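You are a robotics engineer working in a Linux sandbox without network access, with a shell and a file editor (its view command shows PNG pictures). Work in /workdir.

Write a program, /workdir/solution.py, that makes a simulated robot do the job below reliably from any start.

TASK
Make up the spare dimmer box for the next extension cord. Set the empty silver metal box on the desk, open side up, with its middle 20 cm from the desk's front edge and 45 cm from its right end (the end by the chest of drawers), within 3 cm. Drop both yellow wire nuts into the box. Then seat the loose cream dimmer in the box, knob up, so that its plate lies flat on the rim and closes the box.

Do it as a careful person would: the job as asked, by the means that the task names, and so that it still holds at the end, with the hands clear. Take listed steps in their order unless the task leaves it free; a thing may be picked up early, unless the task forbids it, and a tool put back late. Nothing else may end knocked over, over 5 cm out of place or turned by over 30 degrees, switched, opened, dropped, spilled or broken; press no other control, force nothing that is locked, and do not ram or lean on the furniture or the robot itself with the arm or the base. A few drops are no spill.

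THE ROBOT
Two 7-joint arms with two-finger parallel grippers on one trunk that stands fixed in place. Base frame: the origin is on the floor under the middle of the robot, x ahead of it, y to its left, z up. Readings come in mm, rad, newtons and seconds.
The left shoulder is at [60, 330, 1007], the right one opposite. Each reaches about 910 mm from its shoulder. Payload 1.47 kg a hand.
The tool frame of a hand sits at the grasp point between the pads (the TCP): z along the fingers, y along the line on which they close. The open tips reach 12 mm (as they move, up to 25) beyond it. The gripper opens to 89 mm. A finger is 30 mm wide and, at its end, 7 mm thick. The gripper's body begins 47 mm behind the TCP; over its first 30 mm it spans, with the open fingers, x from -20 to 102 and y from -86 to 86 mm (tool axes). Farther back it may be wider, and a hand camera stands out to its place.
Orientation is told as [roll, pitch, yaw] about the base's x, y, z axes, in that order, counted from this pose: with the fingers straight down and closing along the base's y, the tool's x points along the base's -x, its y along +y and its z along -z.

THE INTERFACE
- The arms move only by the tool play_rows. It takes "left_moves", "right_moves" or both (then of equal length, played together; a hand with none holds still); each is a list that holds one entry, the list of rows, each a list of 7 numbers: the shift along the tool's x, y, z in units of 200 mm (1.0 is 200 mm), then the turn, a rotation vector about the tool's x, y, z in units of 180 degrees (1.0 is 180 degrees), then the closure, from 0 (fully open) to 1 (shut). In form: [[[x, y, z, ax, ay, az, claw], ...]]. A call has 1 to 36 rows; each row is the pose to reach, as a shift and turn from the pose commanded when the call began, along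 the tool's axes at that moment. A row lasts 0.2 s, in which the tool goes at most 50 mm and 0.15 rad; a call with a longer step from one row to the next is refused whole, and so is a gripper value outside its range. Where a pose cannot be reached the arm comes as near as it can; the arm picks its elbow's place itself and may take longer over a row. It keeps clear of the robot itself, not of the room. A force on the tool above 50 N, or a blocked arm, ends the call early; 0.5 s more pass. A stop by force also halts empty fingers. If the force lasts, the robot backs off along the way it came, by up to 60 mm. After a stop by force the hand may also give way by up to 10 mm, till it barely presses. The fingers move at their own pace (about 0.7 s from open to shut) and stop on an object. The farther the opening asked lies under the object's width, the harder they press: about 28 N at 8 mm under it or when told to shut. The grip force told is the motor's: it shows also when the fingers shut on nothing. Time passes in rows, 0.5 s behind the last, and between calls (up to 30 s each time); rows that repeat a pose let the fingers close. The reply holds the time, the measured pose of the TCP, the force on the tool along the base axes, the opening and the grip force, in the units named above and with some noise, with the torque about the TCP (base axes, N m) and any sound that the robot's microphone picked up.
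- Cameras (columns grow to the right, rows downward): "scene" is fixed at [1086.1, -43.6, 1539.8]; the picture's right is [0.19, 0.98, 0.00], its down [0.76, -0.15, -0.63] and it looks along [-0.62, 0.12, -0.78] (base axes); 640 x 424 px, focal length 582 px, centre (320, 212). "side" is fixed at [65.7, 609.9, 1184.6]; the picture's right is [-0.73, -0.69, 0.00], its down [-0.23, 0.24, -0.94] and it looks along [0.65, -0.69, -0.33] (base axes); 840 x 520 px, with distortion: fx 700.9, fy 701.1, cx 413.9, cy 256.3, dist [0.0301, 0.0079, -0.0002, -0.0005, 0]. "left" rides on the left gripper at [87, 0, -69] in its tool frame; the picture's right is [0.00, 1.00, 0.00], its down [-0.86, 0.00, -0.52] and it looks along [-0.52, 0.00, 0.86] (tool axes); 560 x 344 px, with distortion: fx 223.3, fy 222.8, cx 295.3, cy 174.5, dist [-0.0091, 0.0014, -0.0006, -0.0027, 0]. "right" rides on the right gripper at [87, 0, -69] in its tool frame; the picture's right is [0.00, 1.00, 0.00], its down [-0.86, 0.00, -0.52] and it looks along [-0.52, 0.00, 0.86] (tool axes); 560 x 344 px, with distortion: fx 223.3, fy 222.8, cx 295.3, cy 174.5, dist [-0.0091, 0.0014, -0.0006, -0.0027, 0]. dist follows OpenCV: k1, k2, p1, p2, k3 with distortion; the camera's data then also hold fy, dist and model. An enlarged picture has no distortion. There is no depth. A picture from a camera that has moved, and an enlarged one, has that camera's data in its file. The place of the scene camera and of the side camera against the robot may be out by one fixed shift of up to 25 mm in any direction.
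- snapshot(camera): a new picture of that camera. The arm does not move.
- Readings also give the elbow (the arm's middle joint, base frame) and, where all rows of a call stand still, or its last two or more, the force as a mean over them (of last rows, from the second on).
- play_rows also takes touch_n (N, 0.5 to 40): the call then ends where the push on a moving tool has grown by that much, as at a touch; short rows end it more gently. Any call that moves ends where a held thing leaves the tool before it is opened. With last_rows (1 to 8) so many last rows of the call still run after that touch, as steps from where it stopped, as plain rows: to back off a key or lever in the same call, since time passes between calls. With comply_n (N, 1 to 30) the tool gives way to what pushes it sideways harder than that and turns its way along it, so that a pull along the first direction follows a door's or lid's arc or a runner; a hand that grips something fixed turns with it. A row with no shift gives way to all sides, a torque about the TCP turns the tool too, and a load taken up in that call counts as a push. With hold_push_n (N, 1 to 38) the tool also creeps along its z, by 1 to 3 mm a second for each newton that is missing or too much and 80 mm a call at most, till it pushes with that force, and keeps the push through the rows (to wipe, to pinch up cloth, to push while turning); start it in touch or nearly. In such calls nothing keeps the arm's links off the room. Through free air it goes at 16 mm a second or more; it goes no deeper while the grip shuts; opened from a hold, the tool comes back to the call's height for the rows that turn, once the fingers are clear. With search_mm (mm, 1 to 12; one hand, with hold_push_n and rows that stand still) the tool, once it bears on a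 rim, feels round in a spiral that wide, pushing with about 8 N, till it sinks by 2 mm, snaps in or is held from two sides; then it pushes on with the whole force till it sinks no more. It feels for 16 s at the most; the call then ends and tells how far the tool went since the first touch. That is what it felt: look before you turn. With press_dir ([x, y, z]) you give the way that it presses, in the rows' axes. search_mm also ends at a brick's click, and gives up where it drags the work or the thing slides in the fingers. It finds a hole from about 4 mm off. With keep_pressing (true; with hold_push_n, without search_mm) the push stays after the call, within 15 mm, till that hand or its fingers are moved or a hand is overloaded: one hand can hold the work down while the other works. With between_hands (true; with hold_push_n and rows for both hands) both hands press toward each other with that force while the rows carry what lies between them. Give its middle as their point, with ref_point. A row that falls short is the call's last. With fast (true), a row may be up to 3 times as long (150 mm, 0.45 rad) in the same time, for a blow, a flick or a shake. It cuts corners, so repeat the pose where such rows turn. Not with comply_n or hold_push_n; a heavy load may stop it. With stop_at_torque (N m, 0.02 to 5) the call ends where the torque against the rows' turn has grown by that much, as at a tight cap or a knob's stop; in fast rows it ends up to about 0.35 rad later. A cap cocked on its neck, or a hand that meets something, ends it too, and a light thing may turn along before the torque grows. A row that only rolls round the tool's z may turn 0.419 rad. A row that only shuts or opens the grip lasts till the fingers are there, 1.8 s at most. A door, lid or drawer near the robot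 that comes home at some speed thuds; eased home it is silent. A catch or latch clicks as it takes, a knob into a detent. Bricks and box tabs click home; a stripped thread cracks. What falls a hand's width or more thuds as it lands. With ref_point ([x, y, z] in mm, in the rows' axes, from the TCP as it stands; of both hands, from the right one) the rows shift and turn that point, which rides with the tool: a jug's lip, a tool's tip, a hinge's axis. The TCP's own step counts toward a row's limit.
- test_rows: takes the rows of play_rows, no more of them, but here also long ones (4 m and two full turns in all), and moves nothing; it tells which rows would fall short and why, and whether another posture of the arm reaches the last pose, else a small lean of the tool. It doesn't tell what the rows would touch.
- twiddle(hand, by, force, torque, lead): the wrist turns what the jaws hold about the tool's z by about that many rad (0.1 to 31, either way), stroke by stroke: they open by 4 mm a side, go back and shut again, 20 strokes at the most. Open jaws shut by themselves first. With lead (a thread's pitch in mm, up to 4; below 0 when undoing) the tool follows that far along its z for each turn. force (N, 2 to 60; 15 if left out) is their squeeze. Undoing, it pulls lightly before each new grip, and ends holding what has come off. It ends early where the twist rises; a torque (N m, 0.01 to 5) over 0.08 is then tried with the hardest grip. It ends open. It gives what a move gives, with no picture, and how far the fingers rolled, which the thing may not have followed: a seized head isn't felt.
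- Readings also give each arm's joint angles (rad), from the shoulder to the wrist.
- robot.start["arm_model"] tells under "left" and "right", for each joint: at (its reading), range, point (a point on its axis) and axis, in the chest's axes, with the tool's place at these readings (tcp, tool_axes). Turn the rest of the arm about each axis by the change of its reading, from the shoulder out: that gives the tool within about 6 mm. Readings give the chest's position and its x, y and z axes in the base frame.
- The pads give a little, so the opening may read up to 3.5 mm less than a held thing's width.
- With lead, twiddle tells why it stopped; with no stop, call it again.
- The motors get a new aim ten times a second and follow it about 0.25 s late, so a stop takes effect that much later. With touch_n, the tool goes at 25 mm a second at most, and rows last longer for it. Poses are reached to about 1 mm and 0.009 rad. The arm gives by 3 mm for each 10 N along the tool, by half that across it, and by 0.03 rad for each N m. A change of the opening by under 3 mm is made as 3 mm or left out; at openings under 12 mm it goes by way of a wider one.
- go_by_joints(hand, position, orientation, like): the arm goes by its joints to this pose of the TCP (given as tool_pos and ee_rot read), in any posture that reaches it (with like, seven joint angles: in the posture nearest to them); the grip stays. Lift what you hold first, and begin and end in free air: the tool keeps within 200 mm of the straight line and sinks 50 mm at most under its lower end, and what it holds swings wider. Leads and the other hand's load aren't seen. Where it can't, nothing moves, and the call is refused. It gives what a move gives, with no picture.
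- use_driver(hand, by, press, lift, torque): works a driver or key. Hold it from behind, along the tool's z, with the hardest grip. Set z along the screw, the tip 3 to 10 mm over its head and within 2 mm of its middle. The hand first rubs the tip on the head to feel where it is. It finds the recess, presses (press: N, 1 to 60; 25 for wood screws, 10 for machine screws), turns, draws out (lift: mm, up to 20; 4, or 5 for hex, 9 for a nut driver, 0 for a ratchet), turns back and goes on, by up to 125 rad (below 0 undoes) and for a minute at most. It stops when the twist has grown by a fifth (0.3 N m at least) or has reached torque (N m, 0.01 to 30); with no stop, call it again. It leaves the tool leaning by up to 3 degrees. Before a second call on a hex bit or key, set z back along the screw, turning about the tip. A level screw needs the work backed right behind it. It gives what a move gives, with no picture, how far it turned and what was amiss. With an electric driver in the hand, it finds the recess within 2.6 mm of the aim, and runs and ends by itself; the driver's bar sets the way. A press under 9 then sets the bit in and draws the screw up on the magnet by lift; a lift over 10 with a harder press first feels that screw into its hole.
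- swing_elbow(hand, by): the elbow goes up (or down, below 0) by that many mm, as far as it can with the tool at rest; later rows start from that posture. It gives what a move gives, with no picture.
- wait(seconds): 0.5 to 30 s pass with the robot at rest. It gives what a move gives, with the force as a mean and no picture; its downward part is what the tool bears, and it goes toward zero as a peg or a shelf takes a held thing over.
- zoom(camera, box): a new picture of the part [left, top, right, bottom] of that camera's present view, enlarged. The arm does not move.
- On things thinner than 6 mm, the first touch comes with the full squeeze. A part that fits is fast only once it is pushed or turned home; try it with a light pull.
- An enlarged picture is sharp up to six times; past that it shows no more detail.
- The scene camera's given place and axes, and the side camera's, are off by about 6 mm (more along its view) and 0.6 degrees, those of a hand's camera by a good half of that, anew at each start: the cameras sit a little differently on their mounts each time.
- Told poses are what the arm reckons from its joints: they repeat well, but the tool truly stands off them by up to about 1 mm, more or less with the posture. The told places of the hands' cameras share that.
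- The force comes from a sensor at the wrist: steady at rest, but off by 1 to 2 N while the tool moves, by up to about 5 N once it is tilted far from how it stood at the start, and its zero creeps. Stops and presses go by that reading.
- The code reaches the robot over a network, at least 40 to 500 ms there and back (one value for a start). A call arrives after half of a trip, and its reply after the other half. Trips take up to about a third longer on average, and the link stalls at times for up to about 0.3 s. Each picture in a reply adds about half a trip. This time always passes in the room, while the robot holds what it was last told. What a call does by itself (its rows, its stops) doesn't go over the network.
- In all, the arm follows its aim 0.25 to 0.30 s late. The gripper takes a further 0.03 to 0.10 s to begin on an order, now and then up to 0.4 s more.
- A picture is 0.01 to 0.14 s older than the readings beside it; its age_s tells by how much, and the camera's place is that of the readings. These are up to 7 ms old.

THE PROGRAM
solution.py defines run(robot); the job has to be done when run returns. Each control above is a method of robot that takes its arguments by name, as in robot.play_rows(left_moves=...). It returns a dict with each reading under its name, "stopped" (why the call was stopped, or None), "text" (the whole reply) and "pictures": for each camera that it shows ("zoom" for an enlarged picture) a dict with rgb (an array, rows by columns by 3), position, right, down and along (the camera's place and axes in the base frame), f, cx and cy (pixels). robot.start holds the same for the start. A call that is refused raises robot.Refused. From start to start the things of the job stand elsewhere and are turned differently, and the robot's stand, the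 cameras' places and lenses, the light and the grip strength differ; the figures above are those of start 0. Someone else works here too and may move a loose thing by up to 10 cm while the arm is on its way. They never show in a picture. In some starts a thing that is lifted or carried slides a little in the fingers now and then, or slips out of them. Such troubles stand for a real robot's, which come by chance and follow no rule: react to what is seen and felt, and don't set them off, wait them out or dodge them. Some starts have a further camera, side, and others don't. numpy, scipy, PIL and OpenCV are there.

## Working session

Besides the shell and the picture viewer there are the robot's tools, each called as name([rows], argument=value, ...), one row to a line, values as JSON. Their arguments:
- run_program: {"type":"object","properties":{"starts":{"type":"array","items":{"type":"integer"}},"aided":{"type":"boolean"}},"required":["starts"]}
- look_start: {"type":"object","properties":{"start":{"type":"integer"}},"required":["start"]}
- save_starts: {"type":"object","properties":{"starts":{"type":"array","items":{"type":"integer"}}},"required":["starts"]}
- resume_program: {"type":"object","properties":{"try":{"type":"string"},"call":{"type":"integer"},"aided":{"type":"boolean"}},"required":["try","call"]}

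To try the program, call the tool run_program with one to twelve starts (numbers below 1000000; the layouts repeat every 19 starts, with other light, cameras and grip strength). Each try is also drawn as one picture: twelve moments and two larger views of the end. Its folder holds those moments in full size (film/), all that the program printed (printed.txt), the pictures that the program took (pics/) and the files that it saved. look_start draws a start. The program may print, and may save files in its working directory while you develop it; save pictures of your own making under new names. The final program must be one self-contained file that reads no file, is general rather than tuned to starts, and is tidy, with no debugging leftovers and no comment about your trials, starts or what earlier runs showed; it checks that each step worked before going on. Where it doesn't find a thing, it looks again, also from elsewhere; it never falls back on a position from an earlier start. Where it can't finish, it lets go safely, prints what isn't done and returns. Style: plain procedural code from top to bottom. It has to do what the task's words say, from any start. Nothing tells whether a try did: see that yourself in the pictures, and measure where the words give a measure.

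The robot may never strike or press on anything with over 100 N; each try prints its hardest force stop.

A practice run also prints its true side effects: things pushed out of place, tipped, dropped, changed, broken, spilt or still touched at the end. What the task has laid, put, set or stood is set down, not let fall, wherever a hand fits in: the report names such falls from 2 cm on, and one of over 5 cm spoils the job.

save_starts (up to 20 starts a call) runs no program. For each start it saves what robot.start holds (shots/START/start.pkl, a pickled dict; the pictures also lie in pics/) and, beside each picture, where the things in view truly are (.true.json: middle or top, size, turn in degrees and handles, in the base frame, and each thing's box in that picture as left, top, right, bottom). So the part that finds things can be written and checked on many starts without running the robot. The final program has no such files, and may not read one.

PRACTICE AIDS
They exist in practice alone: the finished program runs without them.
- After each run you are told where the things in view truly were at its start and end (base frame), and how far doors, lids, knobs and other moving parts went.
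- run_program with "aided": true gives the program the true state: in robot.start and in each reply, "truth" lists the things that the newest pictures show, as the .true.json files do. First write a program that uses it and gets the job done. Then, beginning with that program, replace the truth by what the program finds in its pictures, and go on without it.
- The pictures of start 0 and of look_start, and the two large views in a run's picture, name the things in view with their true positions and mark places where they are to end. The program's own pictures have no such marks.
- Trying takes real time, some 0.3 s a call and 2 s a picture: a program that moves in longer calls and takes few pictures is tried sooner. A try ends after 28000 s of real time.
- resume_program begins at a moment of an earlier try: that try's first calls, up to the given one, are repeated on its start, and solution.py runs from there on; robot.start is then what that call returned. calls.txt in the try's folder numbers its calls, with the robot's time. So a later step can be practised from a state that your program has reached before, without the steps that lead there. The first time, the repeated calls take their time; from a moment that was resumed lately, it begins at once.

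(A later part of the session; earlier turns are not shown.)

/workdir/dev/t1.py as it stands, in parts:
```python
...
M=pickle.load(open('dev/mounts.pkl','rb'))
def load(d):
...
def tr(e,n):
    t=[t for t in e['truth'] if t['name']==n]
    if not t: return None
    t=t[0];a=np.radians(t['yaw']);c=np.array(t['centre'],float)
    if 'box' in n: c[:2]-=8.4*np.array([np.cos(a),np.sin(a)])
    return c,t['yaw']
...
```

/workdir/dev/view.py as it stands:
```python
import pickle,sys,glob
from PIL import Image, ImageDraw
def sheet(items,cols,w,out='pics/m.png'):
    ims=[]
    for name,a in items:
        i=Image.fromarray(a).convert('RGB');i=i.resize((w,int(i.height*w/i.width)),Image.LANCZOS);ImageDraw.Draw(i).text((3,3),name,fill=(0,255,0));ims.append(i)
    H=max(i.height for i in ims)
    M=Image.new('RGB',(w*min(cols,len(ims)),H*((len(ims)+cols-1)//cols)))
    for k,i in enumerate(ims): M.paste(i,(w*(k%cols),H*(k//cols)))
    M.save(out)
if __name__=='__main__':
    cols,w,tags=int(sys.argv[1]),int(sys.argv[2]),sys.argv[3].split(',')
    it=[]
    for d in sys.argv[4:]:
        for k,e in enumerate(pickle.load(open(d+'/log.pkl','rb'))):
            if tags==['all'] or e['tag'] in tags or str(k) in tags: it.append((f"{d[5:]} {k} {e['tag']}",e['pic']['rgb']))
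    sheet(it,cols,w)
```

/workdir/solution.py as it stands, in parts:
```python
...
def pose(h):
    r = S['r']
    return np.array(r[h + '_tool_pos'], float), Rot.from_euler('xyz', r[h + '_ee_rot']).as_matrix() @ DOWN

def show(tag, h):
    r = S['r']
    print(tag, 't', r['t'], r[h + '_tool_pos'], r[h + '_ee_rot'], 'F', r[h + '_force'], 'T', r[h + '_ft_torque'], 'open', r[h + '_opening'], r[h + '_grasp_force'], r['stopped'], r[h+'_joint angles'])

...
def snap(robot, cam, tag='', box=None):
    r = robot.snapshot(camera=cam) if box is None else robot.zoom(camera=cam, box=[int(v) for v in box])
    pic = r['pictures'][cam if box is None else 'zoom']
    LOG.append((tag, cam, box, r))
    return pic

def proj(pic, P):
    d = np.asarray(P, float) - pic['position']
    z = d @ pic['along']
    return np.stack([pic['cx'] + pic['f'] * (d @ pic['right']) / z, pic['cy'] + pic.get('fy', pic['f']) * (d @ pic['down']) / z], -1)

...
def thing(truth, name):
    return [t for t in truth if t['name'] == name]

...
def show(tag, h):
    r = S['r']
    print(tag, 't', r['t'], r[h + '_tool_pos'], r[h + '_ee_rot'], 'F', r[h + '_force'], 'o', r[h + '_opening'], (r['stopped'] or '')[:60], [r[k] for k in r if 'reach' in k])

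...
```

View /workdir/pics/m.png

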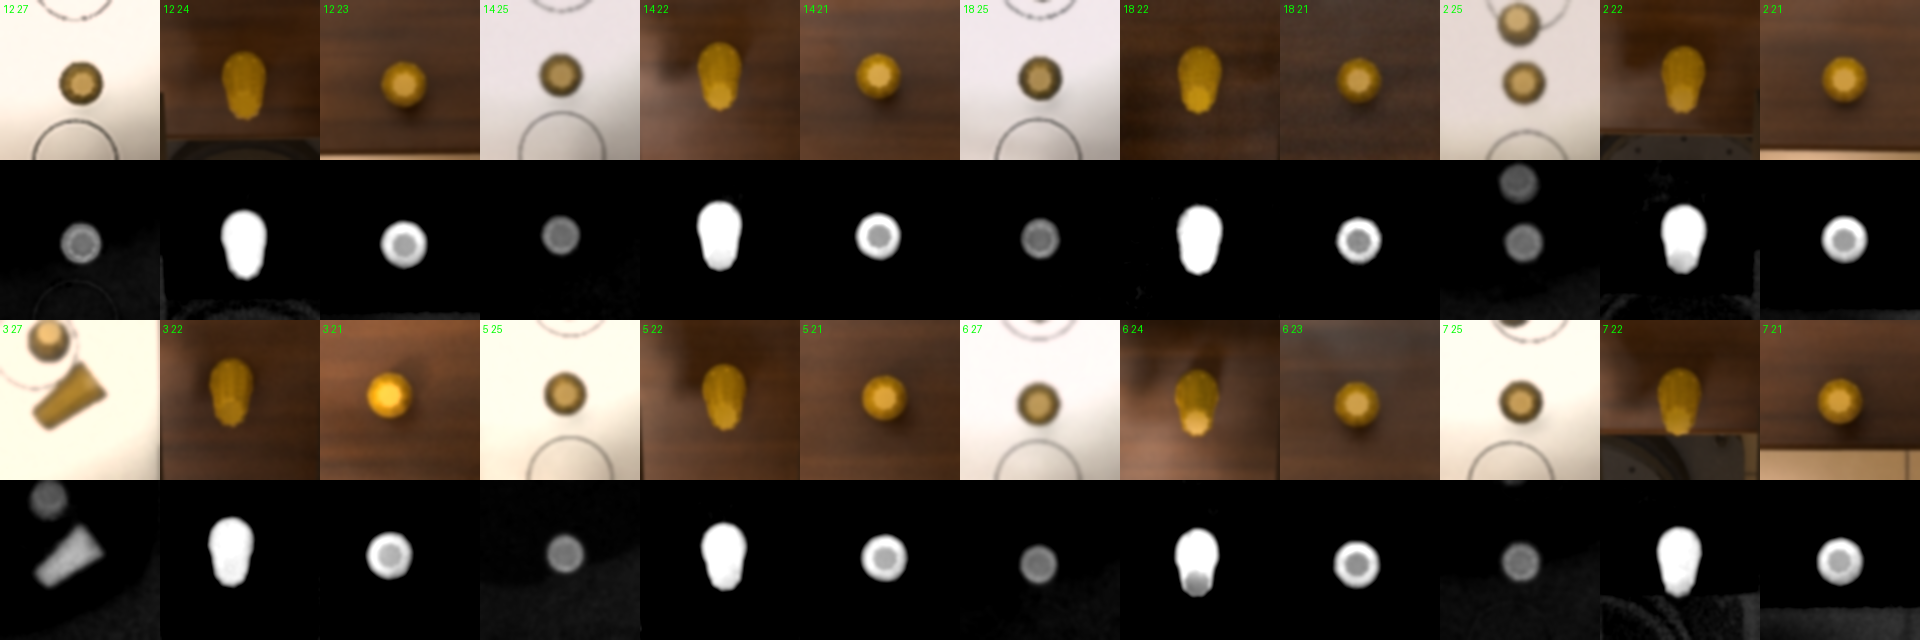

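```bash
cd /workdir && cat > dev/core.py <<'E'
"""Make up the spare dimmer box: place the box, drop in both wire nuts, seat the dimmer.

Lengths are in mm and angles in rad, in the base frame. A frame is a pair (point, axes):
  desk    at its front right corner, x away from the robot, y along the front edge
  box     in the middle of its rim, x toward the cable clamp
  dimmer  in the middle of its plate's outline, x away from its two leads
Everything is found with the two hand cameras.
"""
from itertools import combinations, product

import cv2
import numpy as np
from scipy.ndimage import gaussian_filter1d
from scipy.optimize import least_squares
from scipy.spatial.transform import Rotation as Rot
from scipy.stats import siegelslopes

DESK = 760.0
RIM = DESK + 41
BOX = np.array([56.5, 34.0])       # half the length and width of the rim
PLATE = np.array([57.0, 34.5])     # half the length and width of the dimmer's plate
PLATE_ON_DESK = DESK + 23
PLATE_OVER_RIM = 3.0
LEAD_ROOT = np.array([-23.0, 0.0, -16.0])
GOAL = [196.0, 450.0, RIM - DESK]  # of the rim's middle; the clamp adds length at the far end
OPEN = 89.0
FINGERS_DOWN = np.diag([1.0, -1.0, -1.0])

# The way that curls the stiff leads into the box, so that the plate doesn't pinch them:
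# where their root goes along the box and above its rim, and the plate's tilt in degrees.
TUCK = [(15, 106, 55), (15, 64, 55), (-45, 64, 55), (-60, 59, 55), (-50, 39, 55),
        (-40, 23, 50), (-32, 14, 35), (-26, 7, 20), (-23, 4, 0)]

STEPS = ['set the box in its place', 'drop both wire nuts into the box', 'seat the dimmer']


class GiveUp(Exception):
    """The job can't be finished."""


# ---------------------------------------------------------------- Frames

def level(xy, z, yaw=0.0):
    return np.array([xy[0], xy[1], z], float), Rot.from_euler('z', yaw).as_matrix()


def shifted(frame, by):
    return frame[0] + frame[1] @ by, frame[1]


def raised(frame, height):
    return frame[0] + [0, 0, height], frame[1]


def turned(frame, yaw=0.0, tilt=0.0, roll=0.0):
    return frame[0], frame[1] @ Rot.from_euler('xyz', [roll, -tilt, yaw]).as_matrix()


def nudged(frame, by):
    """The frame after a small shift and turn; the turn is given as mm on a 50 mm lever."""
    return frame[0] + frame[1] @ by[:3], frame[1] @ Rot.from_rotvec(by[3:] / 50).as_matrix()


def riding(frame, thing, target):
    """Where a frame that is fixed to a thing ends when the thing goes to the target."""
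    turn = target[1] @ thing[1].T
    return target[0] + turn @ (frame[0] - thing[0]), turn @ frame[1]


def local(frame, points):
    return (points - frame[0]) @ frame[1]


def yaw_of(frame):
    return np.arctan2(frame[1][1, 0], frame[1][0, 0])


def wrapped(angle):
    return (angle + np.pi) % (2 * np.pi) - np.pi


def apart(a, b):
    return np.hypot(a[0] - b[0], a[1] - b[1])


def grid(frame, xs, ys):
    x, y = np.meshgrid(xs, ys, indexing='ij')
    return frame[0] + np.dstack([x, y]) @ frame[1][:, :2].T


def outside(frame, half, points):
    """How far the points lie outside a rectangle; negative within it."""
    return (np.abs(local(frame, points)[..., :2]) - half).max(-1)


def on_desk(desk, points, margin=0.0):
    """Which points lie over the part of the desk that the arms can work on."""
    return outside(shifted(desk, [190, 565, 0]), [190, 565], points) < -margin


# ---------------------------------------------------------------- Moving an arm

def tool(arm):
    reply, name = arm['reply'], arm['name']
    axes = Rot.from_euler('xyz', reply[name + '_ee_rot']).as_matrix() @ np.diag([-1.0, 1.0, -1.0])
    return np.array(reply[name + '_tool_pos'], float), axes


def holding(arm):
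    return arm['reply'][arm['name'] + '_opening'] > arm['gap'] + 4


def tool_on(frame, depth):
    """The tool frame that points down the frame's z, with the TCP so far past its point."""
    return shifted((frame[0], frame[1] @ FINGERS_DOWN), [0, 0, depth])


def reachable(arm, frame):
    wrist = shifted(frame, [0, 0, -247])[0]
    return np.linalg.norm(wrist - [60, 330 * arm['side'], 1007]) < 706


def coordinates(arm, frame):
    """A tool frame as point, roll, pitch and yaw, the yaw unwound into the last joint's range."""
    last_joint = arm['reply'][arm['name'] + '_joint angles'][6]
    middle = wrapped(yaw_of(tool(arm)) - arm['side'] * last_joint)
    roll, pitch, yaw = Rot.from_matrix(frame[1] @ FINGERS_DOWN).as_euler('xyz')
    return np.r_[frame[0], roll, pitch, middle + wrapped(yaw - middle)]


def move(arm, *frames, gap=None, step=40.0, **options):
    """Take the tool through the frames and the fingers to the gap. True if the tool arrived."""
    if gap is not None:
        arm['gap'] = gap
    stops = [coordinates(arm, frame) for frame in (tool(arm), *frames)]
    path = []
    for a, b in zip(stops, stops[1:]):
        d = np.abs(b - a)
        count = max(1, np.linalg.norm(d[:3]) / step, np.hypot(d[3] + d[5], d[4]) / 0.125)
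        path.extend(np.linspace(a, b, int(np.ceil(count)) + 1)[1:])
    path.append(stops[-1])
    for part in np.array_split(path, np.ceil(len(path) / 24)):
        point, axes = tool(arm)
        turns = Rot.from_matrix(axes.T @ Rot.from_euler('xyz', part[:, 3:]).as_matrix() @ FINGERS_DOWN)
        closure = np.full(len(part), 1 - arm['gap'] / OPEN)
        rows = np.c_[(part[:, :3] - point) @ axes / 200, turns.as_rotvec() / np.pi, closure]
        arm['reply'] = arm['robot'].play_rows(**{arm['name'] + '_moves': [rows.tolist()]}, **options)
        missed = np.abs(coordinates(arm, tool(arm)) - part[-1])
        if arm['reply']['stopped'] or missed[:3].max() > 6 or np.abs(wrapped(missed[3:])).max() > 0.06:
            return False
    return True


def hover(arm, xy, height, yaw=0.0, tilt=0.4, gap=OPEN):
    """Put the hand's camera straight above a place on the desk."""
    frame = tool_on(turned(level(xy, DESK + height), yaw, tilt), 0)
    return move(arm, shifted(frame, [-87, 0, 69]), gap=gap)


def park(arm):
    if tool(arm)[0][2] < DESK + 330 or arm['side'] * tool(arm)[0][1] < 270:
        hover(arm, [500, 300 * arm['side']], 460, tilt=0.5)


def arm_for(arms, y):
    """The arm on this side of the desk, with the other one out of its way."""
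    arm, other = arms if y > 0 else arms[::-1]
    park(other)
    return arm


def let_go(arm, gap=OPEN):
    move(arm, gap=gap)
    move(arm, raised(tool(arm), 55), step=25)


def set_down(arm, height, gap=OPEN):
    """Lower what the hand holds till it stands, about so far down, and leave it there."""
    if holding(arm):
        move(arm, raised(tool(arm), -height - 4), step=3, touch_n=4)
    let_go(arm, gap)


# ---------------------------------------------------------------- Pictures

def as_view(picture):
    axes = np.c_[picture['right'], picture['down'], picture['along']]
    return {'rgb': picture['rgb'].astype(np.float32), 'f': picture['f'],
            'camera': (np.array(picture['position'], float), axes),
            'centre': np.array([picture['cx'], picture['cy']]) - 0.5}


def corrected(view, mount, gain=1):
    return dict(view, camera=nudged(view['camera'], mount), rgb=view['rgb'] * np.float32(gain))


def project(view, points):
    seen = local(view['camera'], points)
    return seen[..., :2] / np.maximum(seen[..., 2:], 1) * view['f'] + view['centre']


def unproject(view, pixels, z):
    point, axes = view['camera']
    rays = np.c_[(pixels - view['centre']) / view['f'], np.ones(len(pixels))] @ axes.T
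    return point + rays * (z - point[2]) / rays[:, 2:]


def sample(view, points):
    pixels = project(view, points).astype(np.float32)
    return cv2.remap(view['rgb'], pixels[..., 0], pixels[..., 1], cv2.INTER_LINEAR)


def look(arm, point=None, radius=None):
    """A new view from the hand's camera: all of it, or enlarged to the radius round a point."""
    size = np.array(arm['lens']['rgb'].shape[1::-1])
    middle = half = size / 2
    if point is not None:
        lens = dict(arm['lens'], camera=riding(arm['lens']['camera'], arm['lens tool'], tool(arm)))
        half = half * min(1, lens['f'] * radius / local(lens['camera'], point)[2] / half[1])
        middle = np.clip(project(lens, point), half, size - half)
    corners = np.rint(np.r_[middle - half, middle + half]).astype(int).tolist()
    arm['reply'] = arm['robot'].zoom(camera=arm['name'], box=corners)
    return corrected(as_view(arm['reply']['pictures']['zoom']), arm['mount'], arm['gain'])


def blurred(image, sigma):
    return cv2.GaussianBlur(image, (0, 0), sigma)


def ramp(value, zero, one):
    return np.clip((value - zero) / (one - zero), 0, 1)


def is_wood(rgb):
    r, g, _ = np.moveaxis(rgb, -1, 0)
    return ramp(g / (r + 1), 0.77, 0.69) * ramp(r, 25, 40)


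def is_steel(rgb):
    r, _, b = np.moveaxis(rgb, -1, 0)
    return ramp(b / (r + 4), 0.62, 0.82)


def is_cream(rgb):
    r, g, b = np.moveaxis(rgb, -1, 0)
    tint = b / (g + 1)
    return ramp(g / (r + 4), 0.72, 0.8) * ramp(g, 50, 90) * ramp(tint, 0.96, 0.88) * ramp(tint, 0.4, 0.55)


def steel_light(rgb):
    return rgb[..., 2]


def cream_light(rgb):
    r, g, b = np.moveaxis(rgb, -1, 0)
    return np.maximum(0, np.minimum(3.3 * (g - b), 4.1 * (g - 0.62 * r)))


def yellowness(rgb):
    r, g, b = np.moveaxis(rgb, -1, 0)
    return (g - 0.45 * r - 0.55 * b) / (g + 20) * (r > g)


# ---------------------------------------------------------------- Cameras and desk

def grain_matches(views, area, reach):
    """Spots of wood grain that two views share: (view, view, pixels, pixels, weights)."""
    flats = [sample(view, area) for view in views]
    woods = [cv2.erode(is_wood(blurred(flat, 2)), np.ones((11, 11))) > 0 for flat in flats]
    lights = [np.log(flat[..., 0] + 10) for flat in flats]
    grains = [blurred(light, 1.2) - blurred(light, 5) for light in lights]
    matches = []
    for i, j in combinations(range(len(views)), 2):
        found = []
        for r, c in product(range(45, area.shape[0] - 45, 25), range(55, area.shape[1] - 55, 35)):
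            patch = np.s_[r - 22:r + 23, c - 32:c + 33]
            if np.mean(woods[i][patch] & woods[j][patch]) < 0.97:
                continue
            around = grains[j][r - 22 - reach:r + 23 + reach, c - 32 - reach:c + 33 + reach]
            score = cv2.matchTemplate(around, grains[i][patch], cv2.TM_CCOEFF_NORMED)
            u, v = np.unravel_index(score.argmax(), score.shape)
            if score[u, v] < 0.6 or min(u, v) == 0 or max(u, v) == 2 * reach:
                continue
            top = score[u - 1:u + 2, v - 1:v + 2].astype(float)
            cross = (top[0, 2] + top[2, 0] - top[0, 0] - top[2, 2]) / 4
            bend = np.array([[top[:, 1] @ [-1, 2, -1], cross], [cross, top[1] @ [-1, 2, -1]]])
            if np.linalg.eigvalsh(bend)[0] > 1e-4:
                du, dv = np.linalg.solve(2 * bend, [top[2, 1] - top[0, 1], top[1, 2] - top[1, 0]])
                there = area[r, c] + [u + du - reach, v + dv - reach, 0]
                found.append((area[r, c], there, 8 * np.linalg.cholesky(bend).T))
        if found:
            here, there, weights = map(np.array, zip(*found))
            matches.append((i, j, project(views[i], here), project(views[j], there), weights))
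    return matches


def grain_misfit(unknowns, views, matches):
    """Residuals for a correction of the camera's mount, followed by the arm's error in each view."""
    mount, errors = unknowns[:6], unknowns[6:].reshape(-1, 3)
    views = [dict(view, camera=shifted(nudged(view['camera'], mount), error))
             for view, error in zip(views, errors)]
    misfit = [mount / [2, 2, 5, 0.2, 0.2, 0.2], errors.ravel() / 0.7]
    for i, j, here, there, weights in matches:
        between = unproject(views[i], here, DESK) - unproject(views[j], there, DESK)
        misfit.append((weights @ between[:, :2, None]).ravel())
    return np.concatenate(misfit)


def calibrate(arm):
    """Find the camera's colour cast and how it sits on its mount. Returns a view from high up."""
    y = 50 + 230 * arm['side']
    way = np.sign(coordinates(arm, tool(arm))[5])
    views = []
    for x, yaw, tilt in ((520, 2.6, 0.0), (620, 1.3, 0.3), (560, 0.0, 0.5)):
        hover(arm, [x, y], 270, way * yaw, tilt)
        views.append(look(arm))
    park(arm)
    views.append(look(arm))
    area = grid(level([400, y - 300], DESK), np.arange(400), np.arange(600))
    wood = np.median(sample(views[-1], area[130:300]), axis=(0, 1))
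    arm['gain'] = np.array([1.62, 1.0, 0.58]) * wood[1] / wood
    unknowns = np.zeros(6 + 3 * len(views))
    for reach in (18, 5):
        matches = grain_matches([corrected(view, unknowns[:6], arm['gain']) for view in views], area, reach)
        unknowns = least_squares(grain_misfit, unknowns, args=(views, matches), loss='soft_l1', f_scale=1.5).x
    arm['mount'] = unknowns[:6]
    return corrected(views[-1], arm['mount'], arm['gain'])


def wood_starts(view, lines):
    """The point on each line, a row of points 2 mm apart, from which on it is wood."""
    total = np.cumsum(is_wood(blurred(sample(view, lines), 0.8)), axis=1)
    rise = total[:, 40:] - 2 * total[:, 20:-20] + total[:, :-40]
    return lines[np.arange(len(lines)), rise.argmax(1) + 20][rise.max(1) > 12]


def desk_in(view):
    """The desk's frame, or None if the view doesn't show its front edge and right end."""
    lines = grid(level([0, 0], DESK), np.arange(300, 660, 2), np.arange(-380, 160, 6))
    front = wood_starts(view, lines.transpose(1, 0, 2))
    if len(front) < 30:
        return None
    slope, x = siegelslopes(front[:, 0], front[:, 1])
    edge = level([x, 0], DESK, -np.arctan(slope))
    end = local(edge, wood_starts(view, grid(edge, np.arange(10, 130, 4), np.arange(-720, -220, 2))))[:, 1]
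    if np.sum(np.abs(local(edge, front)[:, 0]) < 4) < 30 or len(end) < 12:
        return None
    if np.mean(np.abs(end - np.median(end)) < 5) < 0.6:
        return None
    return shifted(edge, [0, np.median(end), 0])


def find_desk(arm, view):
    desk = desk_in(view)
    for xy in ([440, -330], [540, -230], [400, -250]):
        if desk is None:
            hover(arm, xy, 440, tilt=0.5)
            desk = desk_in(look(arm))
    if desk is None:
        raise GiveUp("the desk's edges were not found")
    return desk


# ---------------------------------------------------------------- Measuring rectangles

def spot(view, desk, colour, half, z, middle, span):
    """The rough frame of a rectangle of this colour and size near the middle, or None."""
    area = grid(level(middle, z), np.arange(-span[0], span[0], 2), np.arange(-span[1], span[1], 2))
    mask = colour(blurred(sample(view, area), 0.7)) * on_desk(desk, area)
    around = grid(level([0, 0], 0), np.arange(-80, 81, 2), np.arange(-80, 81, 2))
    best, frame = 0.42, None
    for yaw in np.radians(np.arange(-90, 90, 3)):
        out = outside(level([0, 0], 0, yaw), half, around)
        within, border = out < 0, (out > 1) & (out < 9)
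        score = cv2.filter2D(mask, -1, within / within.sum() - border / border.sum(),
                             borderType=cv2.BORDER_CONSTANT)
        if score.max() > best:
            best, frame = score.max(), level(area.reshape(-1, 3)[score.argmax()], z, yaw)
    return frame


def outline(half, beyond=-np.inf):
    """Points along a rectangle's sides, from x = beyond on, and their outward normals."""
    along = np.linspace(-0.9, 0.9, 25)
    normals = np.repeat([[1, 0, 0], [-1, 0, 0], [0, 1, 0], [0, -1, 0]], len(along), axis=0)
    points = (normals + normals[:, [1, 0, 2]] * np.tile(along, 4)[:, None]) * [*half, 0]
    return points[points[:, 0] > beyond], normals[points[:, 0] > beyond]


def edge_profiles(view, frame, points, normals, light, offsets, blur):
    """How steeply the light falls outward at these offsets from each point: plain and relative."""
    lines = points[:, None] + normals[:, None] * offsets[:, None]
    strips = [sample(view, frame[0] + (lines + normals[:, None, [1, 0, 2]] * aside) @ frame[1].T)
              for aside in np.linspace(-1.2, 1.2, 5)]
    seen, spacing = light(np.mean(strips, axis=0)), offsets[1] - offsets[0]
    fall = -gaussian_filter1d(seen, blur / spacing, order=1, mode='nearest') / spacing
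    return fall, fall / (gaussian_filter1d(seen, blur / spacing, mode='nearest') + 15)


def edge_misfit(nudge, frame, eye, edges, points, normals, stiffness):
    frame = nudged(frame, nudge)
    eye, edges = local(frame, eye), local(frame, edges)
    hits = eye + (edges - eye) * eye[2] / (eye[2] - edges[:, 2:])
    return np.r_[((hits - points) * normals).sum(1), 0.02 * nudge[2], stiffness * nudge[3:5]]


def fit_edges(view, frame, points, normals, light, widths, may_tilt):
    """Snap an outline to the edges near it. Returns its frame and the share of its worst side that fits."""
    for width in widths:
        offsets = np.arange(-width, width, 0.05)
        fall, contrast = edge_profiles(view, frame, points, normals, light, offsets, 0.2 + 0.05 * width)
        edges = frame[0] + (points + normals * offsets[fall.argmax(1), None]) @ frame[1].T
        best = least_squares(edge_misfit, np.zeros(6), loss='soft_l1', f_scale=0.15, max_nfev=60,
                             args=(frame, view['camera'][0], edges, points, normals, 0.02 if may_tilt else 50))
        frame = nudged(frame, best.x)
    fits = (np.abs(best.fun[:-3]) < 0.6) & (contrast.max(1) > 0.1)
    return frame, min(fits[(normals == side).all(1)].mean() for side in np.unique(normals, axis=0))


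def fit_box(view, box, beyond=-np.inf):
    """The box's exact frame, if its rim shows within some mm of the given one."""
    points, normals = outline(BOX, beyond)
    offsets = np.arange(-14, 14, 0.25)
    contrast = edge_profiles(view, box, points, normals, steel_light, offsets, 0.6)[1]
    contrast = cv2.dilate(np.clip(contrast, 0, 0.2), np.ones((1, 5)))
    steps = np.arange(-6, 6.1, 0.75)
    nudges = np.array([[x, y, 0, 0, 0, 0.8 * turn] for x, y, turn in product(steps, repeat=3)])
    outward = nudges @ np.c_[normals, np.cross(points, normals) / 50].T
    support = contrast[np.arange(len(points)), np.searchsorted(offsets, outward)].sum(1)
    box, share = fit_edges(view, nudged(box, nudges[support.argmax()]), points, normals, steel_light, [1.5], False)
    return box if share > 0.35 and abs(box[0][2] - RIM) < 8 else None


def fit_plate(view, dimmer, may_tilt=True):
    """The dimmer's exact frame, if its plate shows within a centimetre of the given one."""
    dimmer, share = fit_edges(view, dimmer, *outline(PLATE), cream_light, [12, 8, 4, 1.5], may_tilt)
    return dimmer if share > (0.55 if may_tilt else 0.25) else None


def clamp_in(view, box):
    """How much the clamp's strap stands out beyond the box's +x end, and where it is."""
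    area = grid(level(box[0], DESK + 35, yaw_of(box)), np.arange(56, 84, 0.5), np.arange(-26, 26, 0.5))
    strap = np.zeros((21, 73), bool)
    strap[:13, 6:-6] = True
    shape = (strap / strap.sum() - ~strap / (~strap).sum()).astype(np.float32)
    rgb = sample(view, area)
    score = cv2.matchTemplate(steel_light(rgb) * is_steel(rgb), shape, cv2.TM_CCORR)
    i, j = np.unravel_index(score.argmax(), score.shape)
    return score[i, j], area[i + 6, j + 36]


def lead_contrast(view, dimmer):
    """How clearly two thin dark leads run out from the plate's -x end."""
    area = grid(shifted(dimmer, [0, 0, -20]), -np.arange(66, 118, 0.5), np.arange(-45, 45, 0.5))
    light = blurred(np.log(sample(view, area)[..., 0] + 8), 1.2)
    dark = np.clip(np.minimum(np.roll(light, 6, 1), np.roll(light, -6, 1)) - light, -0.3, 0.6)
    rows = np.arange(len(dark))
    lines = np.rint([first + slope * rows for first in range(6, 40) for slope in np.arange(-0.1, 0.21, 0.02)])
    return sum(dark[rows, 90 + side * lines.astype(int)].mean(1).max() for side in (-1, 1))


# ---------------------------------------------------------------- Seeing wire nuts

def yellow_blobs(view, threshold):
    """The yellow things that the view shows whole: (frame along their length, width, length)."""
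    mask = (yellowness(blurred(view['rgb'], 0.9)) > threshold).astype(np.uint8)
    _, labels, stats, _ = cv2.connectedComponentsWithStats(mask)
    cut = {0, *labels[0], *labels[-1], *labels[:, 0], *labels[:, -1]}
    blobs = []
    for label in np.flatnonzero(stats[:, cv2.CC_STAT_AREA] >= 8):
        if label not in cut:
            points = unproject(view, np.argwhere(labels == label)[:, ::-1], DESK + 8)
            spread, ways = np.linalg.eigh(np.cov(points[:, :2].T))
            frame = level(points.mean(0), DESK + 8, np.arctan2(ways[1, 1], ways[0, 1]))
            blobs.append((frame, *4 * np.sqrt(np.abs(spread))))
    return blobs


def nut_near(view, place, radius):
    """The nut nearest to the place in a close view, as (frame, whether it lies), or None."""
    nuts = [(frame, length > 1.5 * width) for frame, width, length in yellow_blobs(view, 0.115)
            if 6.5 < width < 17 and length < 34 and apart(frame[0], place) < radius]
    return min(nuts, key=lambda nut: apart(nut[0][0], place), default=None)


def nuts_in_box(view, box):
    area = grid(raised(box, -30), np.arange(-53, 53, 0.5), np.arange(-31, 31, 0.5))
    mask = (yellowness(blurred(sample(view, area), 1.2)) > 0.06).astype(np.uint8)
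    cores = cv2.erode(mask, cv2.getStructuringElement(cv2.MORPH_ELLIPSE, (9, 9)))
    areas = cv2.connectedComponentsWithStats(cores)[2][1:, cv2.CC_STAT_AREA] / 4
    return int(np.sum((areas > 4) & (areas < 300)) + np.sum((areas > 105) & (areas < 300)))


# ---------------------------------------------------------------- Finding things

def surveys(arms, desk, side):
    """Views of the desk from one high place after another, beginning on this side."""
    for depth, height in ((70, 460), (140, 340)):
        for y in side * np.array([280, -280, 60, -60, 460, -460]):
            arm = arm_for(arms, y)
            hover(arm, [desk[0][0] + depth, y], height, tilt=0.5)
            yield look(arm)


def inspect_box(arm, desk, place):
    """Measure the box from straight above. Returns (arm, box, view), or None if it isn't there."""
    for _ in range(3):
        hover(arm, place, 210)
        view = look(arm, level(place, RIM)[0], 92)
        box = spot(view, desk, is_steel, BOX, RIM, place, (130, 150))
        if box is None:
            return None
        if apart(box[0], place) < 12:
            box = fit_box(view, box)
            return box and (arm, max(box, turned(box, np.pi), key=lambda way: clamp_in(view, way)[0]), view)
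        place = box[0]
    return None


def find_box(arms, desk, arm, place):
    found = None if place is None else inspect_box(arm, desk, place)
    if found:
        return found
    for view in surveys(arms, desk, arm['side']):
        box = spot(view, desk, is_steel, BOX, RIM, view['camera'][0], (330, 400))
        found = box and inspect_box(arm_for(arms, box[0][1]), desk, box[0])
        if found:
            return found
    raise GiveUp('no metal box was found standing open side up')


def inspect_nut(arm, place):
    """Measure a nut from straight above. Returns (arm, nut, whether it lies, view), or None."""
    for _ in range(3):
        hover(arm, place, 200, gap=32)
        view = look(arm, place, 60)
        found = nut_near(view, place, 50)
        if found is None:
            return None
        if apart(found[0][0], place) < 15:
            return arm, *found, view
        place = found[0][0]
    return None


def find_loose_nut(arms, desk, side, box):
    for view in surveys(arms, desk, side):
        places = [frame[0] for frame, width, length in yellow_blobs(view, 0.115)
                  if 5 < width < 22 and length < 45 and on_desk(desk, frame[0], -8)
                  and outside(box, BOX, frame[0]) > 2]
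        for place in sorted(places, key=lambda place: apart(place, view['camera'][0])):
            found = inspect_nut(arm_for(arms, place[1]), place)
            if found and outside(box, BOX, found[1][0]) > 2:
                return found
    return None


def inspect_dimmer(arm, desk, place):
    """Measure the dimmer's plate from straight above. Returns (dimmer, view), or None."""
    for _ in range(3):
        hover(arm, place, 230)
        view = look(arm, place, 135)
        dimmer = spot(view, desk, is_cream, PLATE, place[2], place, (150, 180))
        if dimmer is None:
            return None
        if apart(dimmer[0], place) < 20:
            exact = fit_plate(view, dimmer)
            if exact is None or exact[1][2, 2] > np.cos(0.06):
                exact = fit_plate(view, dimmer, may_tilt=False) or exact
            return exact and (exact, view)
        place = dimmer[0]
    return None


def find_dimmer(arms, desk):
    for view in surveys(arms, desk, -1):
        dimmer = spot(view, desk, is_cream, PLATE, PLATE_ON_DESK, view['camera'][0], (330, 450))
        if dimmer:
            arm = arm_for(arms, dimmer[0][1])
            found = inspect_dimmer(arm, desk, dimmer[0])
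            if found:
                dimmer, view = found
                return arm, max(dimmer, turned(dimmer, np.pi), key=lambda way: lead_contrast(view, way))
    raise GiveUp('no loose dimmer was found lying knob up')


# ---------------------------------------------------------------- Gripping and carrying

def approach(arm, thing, depth, leans):
    """Open the hand above the thing in the first (yaw, tilt, roll) within reach. Returns that grip or None."""
    grips = [tool_on(turned(thing, *lean), depth) for lean in leans]
    for grip in [grip for grip in grips if reachable(arm, raised(grip, 55))][:3]:
        if move(arm, raised(grip, 55), gap=OPEN):
            return grip
    return None


def close_on(arm, grip):
    """Go down round the box or the plate and squeeze it. True if it is held."""
    move(arm, grip, gap=82, step=5, touch_n=5)
    if np.linalg.norm(tool(arm)[0] - grip[0]) < 7:
        move(arm, gap=55)
        if 63 < arm['reply'][arm['name'] + '_opening'] < 71.5:
            return True
    let_go(arm)
    return False


def carry(arm, end, lift):
    """Lift what the hand holds and set it down with the tool at the end frame."""
    above = raised(end, lift)
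    move(arm, raised(tool(arm), max(0, above[0][2] - tool(arm)[0][2])), above, step=22)
    set_down(arm, tool(arm)[0][2] - end[0][2])


# ---------------------------------------------------------------- The box

def in_place(box, goal):
    return apart(box[0], goal[0]) < 10 and abs(wrapped(yaw_of(box) - yaw_of(goal))) < 0.12


def move_box(arm, box, goal):
    leans = [(0, tilt, roll) for roll in (0, 0.15, -0.15) for tilt in (0.22, 0.35, 0.1, 0, -0.12)]
    grip = approach(arm, box, 10, leans)
    now = grip and fit_box(look(arm), box)
    if now and close_on(arm, riding(grip, box, now)):
        carry(arm, riding(grip, box, goal), 32)
        return goal[0]
    return box[0]


# ---------------------------------------------------------------- The wire nuts

def fingertips_on(frame, tilt):
    return tool_on(turned(frame, 0, tilt), -25.5)


def nut_grip(arm, desk, box, nut, lying, view):
    """The grip on a nut that is within reach and leaves the fingers most room."""
    near = grid(level(nut[0], PLATE_ON_DESK), np.arange(-48, 49, 3), np.arange(-48, 49, 3))
    plate = cv2.erode(is_cream(sample(view, near)), np.ones((3, 3))) > 0.5
    taken = (plate & on_desk(desk, near, 6)) | (outside(shifted(box, [8, 0, 0]), BOX + [8, 0], near) < 0)
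    for other, width, _ in yellow_blobs(view, 0.115):
        if width > 5 and apart(other[0], nut[0]) > 8:
            taken |= outside(other, [3, 3], near) < 0
    yaws = [yaw_of(nut), wrapped(yaw_of(nut) + np.pi)] if lying else np.linspace(-2.4, 2.4, 17)
    tilts = (0.03, 0.25, 0.4) if lying else (0.25, 0.4, 0.55)
    choices = []
    for yaw, aside, tilt in product(yaws, (0, 8, -8), tilts):
        height = 15 * np.sin(tilt) + (-2 if lying else 3.5)
        tips = shifted(level(nut[0], DESK + height, yaw), [aside, 0, 0])
        room = outside(shifted(tips, [-5, 0, 0]), [21, 32], near[taken]).min(initial=5)
        grip = fingertips_on(tips, tilt)
        cost = abs(yaw) + abs(aside) / 4 + 8 * tilt - room + 100 * (not reachable(arm, raised(grip, 45)))
        choices.append((cost, grip))
    return min(choices, key=lambda choice: choice[0])[1]


def pick_nut(arm, nut, lying, grip):
    """True once the fingers hold the nut."""
    if not move(arm, raised(grip, 45)) or nut_near(look(arm, nut[0], 40), nut[0], 6) is None:
        return False
    move(arm, raised(grip, 8), step=5, touch_n=4)
    move(arm, grip, step=2, touch_n=3)
    if tool(arm)[0][2] < grip[0][2] + 5:
        if arm['reply']['stopped']:
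            move(arm, raised(tool(arm), 1))
        move(arm, gap=0)
        if holding(arm):
            return True
    let_go(arm, 32)
    return False


def free_place_in(box, view):
    """A place for a nut on the box's floor, between the tabs and away from the other nut."""
    others = [frame[0] for frame, width, _ in yellow_blobs(view, 0.06)
              if 6 < width < 20 and outside(box, BOX, frame[0]) < 0]
    places = [shifted(box, [x, 0, -28]) for x in (22, 0, -10)]
    return max(places, key=lambda place: min([19] + [apart(place[0], other) for other in others]))


def drop_nut(arm, box, place):
    """Carry the nut into the box and let it go just above the floor; put it back if the box has gone."""
    start = tool(arm)
    tilt = 0.25 if reachable(arm, fingertips_on(place, 0.25)) else 0.38
    move(arm, raised(start, 45), fingertips_on(shifted(box, [-5, 0, 21]), tilt), step=28)
    now = fit_box(look(arm), box, beyond=5)
    if not holding(arm):
        return
    if now is None:
        move(arm, raised(start, 45), step=28)
        set_down(arm, 45, 32)
        return
    release = fingertips_on(riding(place, box, now), tilt)
    above = shifted(release, [0, 0, -52])
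    move(arm, above)
    move(arm, release, step=5, touch_n=4)
    move(arm, gap=20)
    move(arm, above, step=20)


def both_nuts_show(arm, box):
    """Look into the box from its sides too, in case a tab hides a nut."""
    for aside in ([0, 25, 0], [0, -25, 0], [-30, 0, 0], [30, 0, 0]):
        hover(arm, shifted(box, aside)[0], 190)
        if nuts_in_box(look(arm, box[0], 80), box) >= 2:
            return True
    return False


# ---------------------------------------------------------------- The dimmer

def pick_dimmer(arm, dimmer, grip):
    """Grip the plate across its width. Returns where it was just then, or None if it isn't held."""
    now = fit_plate(look(arm), dimmer, may_tilt=False)
    return now if now and close_on(arm, riding(grip, dimmer, now)) else None


def bring_nearer(arm, dimmer):
    """Shift and turn a dimmer that the hand can't take the right way round where it lies."""
    leans = [(yaw, tilt, roll) for roll in (0, 0.15, -0.15) for yaw in (np.pi, 0) for tilt in (0.22, 0.35, 0)]
    grip = approach(arm, dimmer, -10, leans)
    if grip is None:
        raise GiveUp('the dimmer is out of reach')
    if pick_dimmer(arm, dimmer, grip):
        shoulder = np.array([60, 330 * arm['side'], 0])
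        place = shoulder + (dimmer[0] - shoulder) * min(1, 630 / apart(dimmer[0], shoulder))
        carry(arm, riding(grip, dimmer, level(place, PLATE_ON_DESK, 0.75 * yaw_of(dimmer))), 35)


def tuck_frames(box):
    return [shifted(turned(shifted(box, [x, 0, z]), 0, np.radians(tilt)), -LEAD_ROOT) for x, z, tilt in TUCK]


def held_plate(arm, hold):
    """Measure the plate in the hand, where it may have slid. A hold is (tool frame, dimmer frame)."""
    view = look(arm)
    expected = riding(hold[1], hold[0], tool(arm))
    return tool(arm), fit_plate(view, expected) or expected


def lower_onto_rim(arm, hold, box):
    """Lower the plate till it lies on the rim. A finger that lands on the rim is tried a little aside."""
    for aside in (0, 0.7, -0.7, 1.4, -1.4, 0):
        hold = held_plate(arm, hold)
        x, _, height = local(box, hold[1][0])
        if not holding(arm) or (height < PLATE_OVER_RIM + 2.5 and abs(x) < 1.5):
            break
        move(arm, riding(*hold, shifted(box, [0, aside, min(height + 3, 20)])), step=5, touch_n=6)
        move(arm, riding(*hold, shifted(box, [0, aside, 0])), step=1.5, touch_n=4)
    let_go(arm)


def put_dimmer_in(arm, hold, box):
    """Carry the dimmer over, curl its leads into the box and set it on the rim; put it back if the box has gone."""
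    start = hold[0]
    beside = shifted(box, [-10, 110 * np.sign(local(box, hold[1][0])[1]), 24])
    move(arm, raised(start, 42), riding(*hold, beside), step=22)
    hold = held_plate(arm, hold)
    if holding(arm):
        move(arm, riding(*hold, raised(beside, 12)), riding(*hold, shifted(box, [-35, 0, 36])), step=22)
    now = fit_box(look(arm), box, beyond=30)
    if holding(arm) and now is None:
        move(arm, raised(start, 54), step=22)
        set_down(arm, 54)
    elif holding(arm) and move(arm, *[riding(*hold, frame) for frame in tuck_frames(now)], step=12):
        lower_onto_rim(arm, hold, now)
    else:
        set_down(arm, 120)


def leads_stick_out(view, bare, box):
    """Whether something dark lies round the box that its bare view doesn't show."""
    area = grid(raised(box, -25), np.arange(-88, 76, 0.5), np.arange(-60, 60, 0.5))
    ring = (outside(box, BOX * 1.2, area) > 4) & (sample(bare, area)[..., 0] > 45)
    change = np.log(blurred(sample(view, area)[..., 0] + 8, 1.5) / blurred(sample(bare, area)[..., 0] + 8, 1.5))
    thin_and_dark = cv2.morphologyEx(change, cv2.MORPH_BLACKHAT, np.ones((13, 13))) > 0.3
    return np.sum(thin_and_dark & ring) / 4 > 20


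def settle_dimmer(arm, box, bare):
    """Check the plate from above and regrip it where it is a little off. True once it closes the box."""
    for regrips_left in (3, 2, 1, 0):
        hover(arm, box[0], 210)
        view = look(arm, box[0], 92)
        dimmer = fit_plate(view, raised(box, PLATE_OVER_RIM))
        if dimmer is None or leads_stick_out(view, bare, box):
            return False
        now = box[0] + clamp_in(view, box)[1] - clamp_in(bare, box)[1], box[1]
        corners = local(now, grid(dimmer, [-PLATE[0], PLATE[0]], [-PLATE[1], PLATE[1]]))
        if np.abs(np.abs(corners[..., :2]) - PLATE).max() < 2.2 and corners[..., 2].max() < PLATE_OVER_RIM + 3:
            return True
        if not regrips_left:
            return False
        squared = shifted(now, local(now, dimmer[0]) * [1, 0, 1])
        grip = approach(arm, squared, -7, [(0, 0.22, 0), (0, 0.35, 0)])
        if grip is None or not close_on(arm, grip):
            return False
        move(arm, raised(tool(arm), 4))
        lower_onto_rim(arm, (grip, squared), now)


def take_dimmer_off(arm, desk, box, place):
    """If the dimmer lies on the box, draw its leads out and set it back on the desk at the place."""
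    for _ in range(3):
        found = inspect_dimmer(arm, desk, raised(box, 10)[0])
        if found is None or found[0][0][2] < PLATE_ON_DESK + 5:
            return
        dimmer = max(found[0], turned(found[0], np.pi), key=lambda way: way[1][:, 0] @ box[1][:, 0])
        grip = approach(arm, dimmer, -10, [(0, tilt, 0) for tilt in (0.22, 0.35, 0.5, 0.65)])
        if grip and pick_dimmer(arm, dimmer, grip):
            way = [riding(grip, dimmer, frame) for frame in tuck_frames(box)[4::-1]]
            if move(arm, raised(tool(arm), 20), *way, step=12):
                move(arm, riding(grip, dimmer, shifted(box, [-35, 0, 45])), step=22)
            if holding(arm):
                carry(arm, riding(grip, dimmer, level(place, PLATE_ON_DESK)), 45)
            else:
                let_go(arm)


def seat_dimmer(arms, desk, box):
    """One go at seating the dimmer. Returns the arm that was used and whether the box is closed."""
    arm, dimmer = find_dimmer(arms, desk)
    found = inspect_box(arm, desk, box[0])
    if found is None:
        return arm, False
    _, box, bare = found
    grip = approach(arm, dimmer, -7, [(0, 0.22, 0), (0, 0.35, 0)])
    if grip is None:
        bring_nearer(arm, dimmer)
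        return arm, False
    dimmer = pick_dimmer(arm, dimmer, grip)
    if dimmer is None:
        return arm, False
    put_dimmer_in(arm, (tool(arm), dimmer), box)
    if settle_dimmer(arm, box, bare):
        return arm, True
    take_dimmer_off(arm, desk, box, dimmer[0])
    return arm, False


# ---------------------------------------------------------------- The job

def make_up_box(arms, todo):
    """Look into the box, do the first step that isn't done, and so on. Keeps the to-do list up to date."""
    left, right = arms
    desk = find_desk(right, calibrate(right))
    calibrate(left)
    goal = shifted(desk, GOAL)
    arm, place, nuts_picked = left, None, 0
    for _ in range(24):
        arm, box, view = find_box(arms, desk, arm, place)
        place = box[0]
        if not in_place(box, goal):
            todo[:] = STEPS
            place = move_box(arm, box, goal)
            continue
        if min(nuts_picked, nuts_in_box(view, box)) < 2:
            todo[:] = STEPS[1:]
            found = find_loose_nut(arms, desk, arm['side'], box)
            if found:
                arm, nut, lying, nut_view = found
                if pick_nut(arm, nut, lying, nut_grip(arm, desk, box, nut, lying, nut_view)):
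                    nuts_picked += 1
                    drop_nut(arm, box, free_place_in(box, view))
                continue
            if not both_nuts_show(arm_for(arms, place[1]), box):
                raise GiveUp('a wire nut is missing')
        todo[:] = STEPS[2:]
        arm, closed = seat_dimmer(arms, desk, box)
        if closed:
            todo.clear()
            return
    raise GiveUp('too many attempts failed')


def withdraw(arm):
    """Set down whatever the hand still holds and take it clear of the desk."""
    if holding(arm) or tool(arm)[0][2] < DESK + 90:
        set_down(arm, tool(arm)[0][2] - DESK - 25, min(OPEN, arm['gap'] + 32))
    park(arm)


def run(robot):
    arms = []
    for name, side in (('left', 1), ('right', -1)):
        arm = {'robot': robot, 'name': name, 'side': side, 'reply': robot.start, 'gap': OPEN,
               'mount': np.zeros(6), 'gain': 1, 'lens': as_view(robot.start['pictures'][name])}
        arm['lens tool'] = tool(arm)
        arms.append(arm)
    todo = list(STEPS)
    try:
        make_up_box(arms, todo)
        print('Done: the box is in its place, with both wire nuts in it and the dimmer seated.')
    except (GiveUp, robot.Refused) as reason:
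        print(f"Stopped, as {reason}. Not done: {'; '.join(todo)}.")
    for arm in arms:
        withdraw(arm)
E
cat > dev/hooks.py <<'E'

# ======================= dev hooks
import pickle as _pk, functools as _ft, sys as _sys, time as _time, traceback as _tb
np.set_printoptions(suppress=True, linewidth=220, precision=2)
_OUT = open('log.txt', 'w'); _LOG = []; _ARMS = {}
def _pr(*a): print(*a, file=_OUT, flush=True)
def _f(x):
    if isinstance(x, tuple) and len(x) == 2 and isinstance(x[1], np.ndarray) and x[1].shape == (3, 3):
        return f"<{x[0].round(1)} {np.degrees(Rot.from_matrix(x[1]).as_euler('xyz')).round(1)}>"
    if isinstance(x, dict): return x.get('name', 'view')
    if isinstance(x, (tuple, list)): return '(' + ', '.join(map(_f, x)) + ')'
    if isinstance(x, (float, np.floating)): return f'{x:.2f}'
    return str(x)
def _wrap(name):
    f = globals()[name]
    def g(*a, **k):
        r = f(*a, **k); _pr('  =', name, _f(r)); return r
    globals()[name] = g
for _n in 'desk_in spot fit_edges clamp_in lead_contrast nut_near nuts_in_box close_on pick_nut leads_stick_out settle_dimmer take_dimmer_off bring_nearer both_nuts_show in_place'.split(): _wrap(_n)
_move, _look, _run = move, look, run
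def move(arm, *fr, **k):
    ok = _move(arm, *fr, **k); r = arm['reply']; h = arm['name']; _ARMS[h] = arm
    ex = [(x[:25], str(r[x])[:160]) for x in r if x not in arm['robot'].start and 'mean' not in x and 'allow' not in x and 'stopped' not in x]
    _pr(_sys._getframe(1).f_code.co_name, h[0], 'OK' if ok else 'NOT', 't', r['t'], coordinates(arm, tool(arm)), 'e', (tool(arm)[0] - fr[-1][0]).round(1) if fr else '', 'F', r[h + '_force'], r[h + '_ft_torque'] if r['stopped'] else '', 'o', r[h + '_opening'], (r['stopped'] or '')[-70:], ex or '')
    return ok
def look(arm, *a):
    v = _look(arm, *a); tag = _sys._getframe(1).f_code.co_name; T = arm['reply'].get('truth') or []
    _LOG.append(dict(tag=tag, hand=arm['name'], pic=arm['reply']['pictures']['zoom'], mount=arm['mount'], gain=arm['gain'], truth=T, tool=tool(arm)))
    _pr(' LOOK', len(_LOG) - 1, tag, [(t['name'][:3], [int(c) for c in t['centre']], int(t['yaw']), t['tilt']) for t in T if t['name'] in ('galvanized metal box', 'cream dimmer', 'yellow wire nut')])
    return v
def run(robot):
    try:
        _run(robot)
    except Exception:
        _pr(_tb.format_exc()); raise
    finally:
        _pr('MOUNT', [(h, a['mount']) for h, a in _ARMS.items()], 'cpu', _time.process_time())
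        _pk.dump(_LOG, open('log.pkl', 'wb'))
E
cat dev/core.py dev/hooks.py > solution.py
cat > dev/t9.py <<'E'
import pickle,glob,time
from core import *
np.set_printoptions(suppress=True,linewidth=200,precision=2)
import t1
for d in sorted(glob.glob('runs/010*')):
    L=t1.load(d);o=d[9:]
    V=[corrected(as_view(e['pic']),t1.M[d,e['hand']]*[1,1,1,.1,.1,.1],e['gain']) for e in L]
    desk=desk_in(V[3]);o+=f" desk {desk[0][:2]-[L[0]['front'],L[0]['right']]} {np.degrees(yaw_of(desk)):.1f}"
    for k,(e,v) in enumerate(zip(L,V)):
        if e['tag']=='box_top':
            t=t1.tr(e,'galvanized metal box')
            b=fit_box(v,spot(v,desk,is_steel,BOX,RIM,t[0],(130,150)))
            c=[clamp_in(v,w) for w in (b,turned(b,np.pi))]
            if c[0][0]<c[1][0]: b=turned(b,np.pi);c=c[::-1]
            o+=f" [{c[0][0]:.0f}/{c[1][0]:.0f} n{nuts_in_box(v,b)}]";bare=v
        if e['tag']=='final':
            p=fit_plate(v,raised(b,3));sh=clamp_in(v,b)[1]-clamp_in(bare,b)[1]
            co=local(b,grid(p,[-57,57],[-34.5,34.5]))
            o+=f" final {sh} {local(b,p[0])} {co[...,2].max():.1f} {leads_stick_out(v,bare,b)}"
    print(o)
E
python3 dev/t9.py
```

```text
start12 desk [-2.  0.] 0.0 [113/26 n0] [153/32 n0] [151/33 n1] [143/34 n2] [150/42 n2] final [0.5 0.5 0. ] [-0.84  0.32  4.27] 4.6 False
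start14 desk [0. 0.] 0.0 [118/24 n0] [139/16 n0] [138/17 n1] [169/62 n2] [143/65 n2] final [0. 0. 0.] [-2.13 -0.04  4.32] 5.0 False
start18 desk [0. 0.] 0.0 [155/22 n0] [158/31 n0] [161/32 n1] [147/30 n2] [154/66 n2] final [0. 0. 0.] [ 0.08 -0.52  4.37] 4.8 False
start2 desk [0. 0.] 0.0 [153/31 n0] [169/39 n0] [140/28 n1] [136/26 n2] [136/29 n2] final [0.  0.5 0. ] [-6.13  0.86  3.39] 3.9 FalseTraceback (most recent call last):
  File "/workdir/dev/t9.py", line 8, in <module>
    desk=desk_in(V[3]);o+=f" desk {desk[0][:2]-[L[0]['front'],L[0]['right']]} {np.degrees(yaw_of(desk)):.1f}"
                                   ~~~~^^^
TypeError: 'NoneType' object is not subscriptable
```

```bash
cd /workdir && cat > dev/t10.py <<'E'
import pickle,glob,time
from core import *
from view import sheet
import t1
it=[]
for d in sorted(glob.glob('runs/010*')):
    L=t1.load(d);e=L[3]
    v=corrected(as_view(e['pic']),t1.M[d,e['hand']]*[1,1,1,.1,.1,.1],e['gain'])
    c=blurred(sample(v,grid(level([0,0],DESK),np.arange(660,300,-2),np.arange(200,-700,-2))),0.8)
    r,g,b=np.moveaxis(c,-1,0)
    G=lambda x:np.dstack([x*255]*3)
    it.append((d[9:],np.hstack([np.clip(c,0,255),G(is_wood(c)),G(ramp(yellowness(c),0.06,-0.02))]).astype(np.uint8)))
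sheet(it,2,960)
E
python3 dev/t10.py
```

```text
(no output)
```

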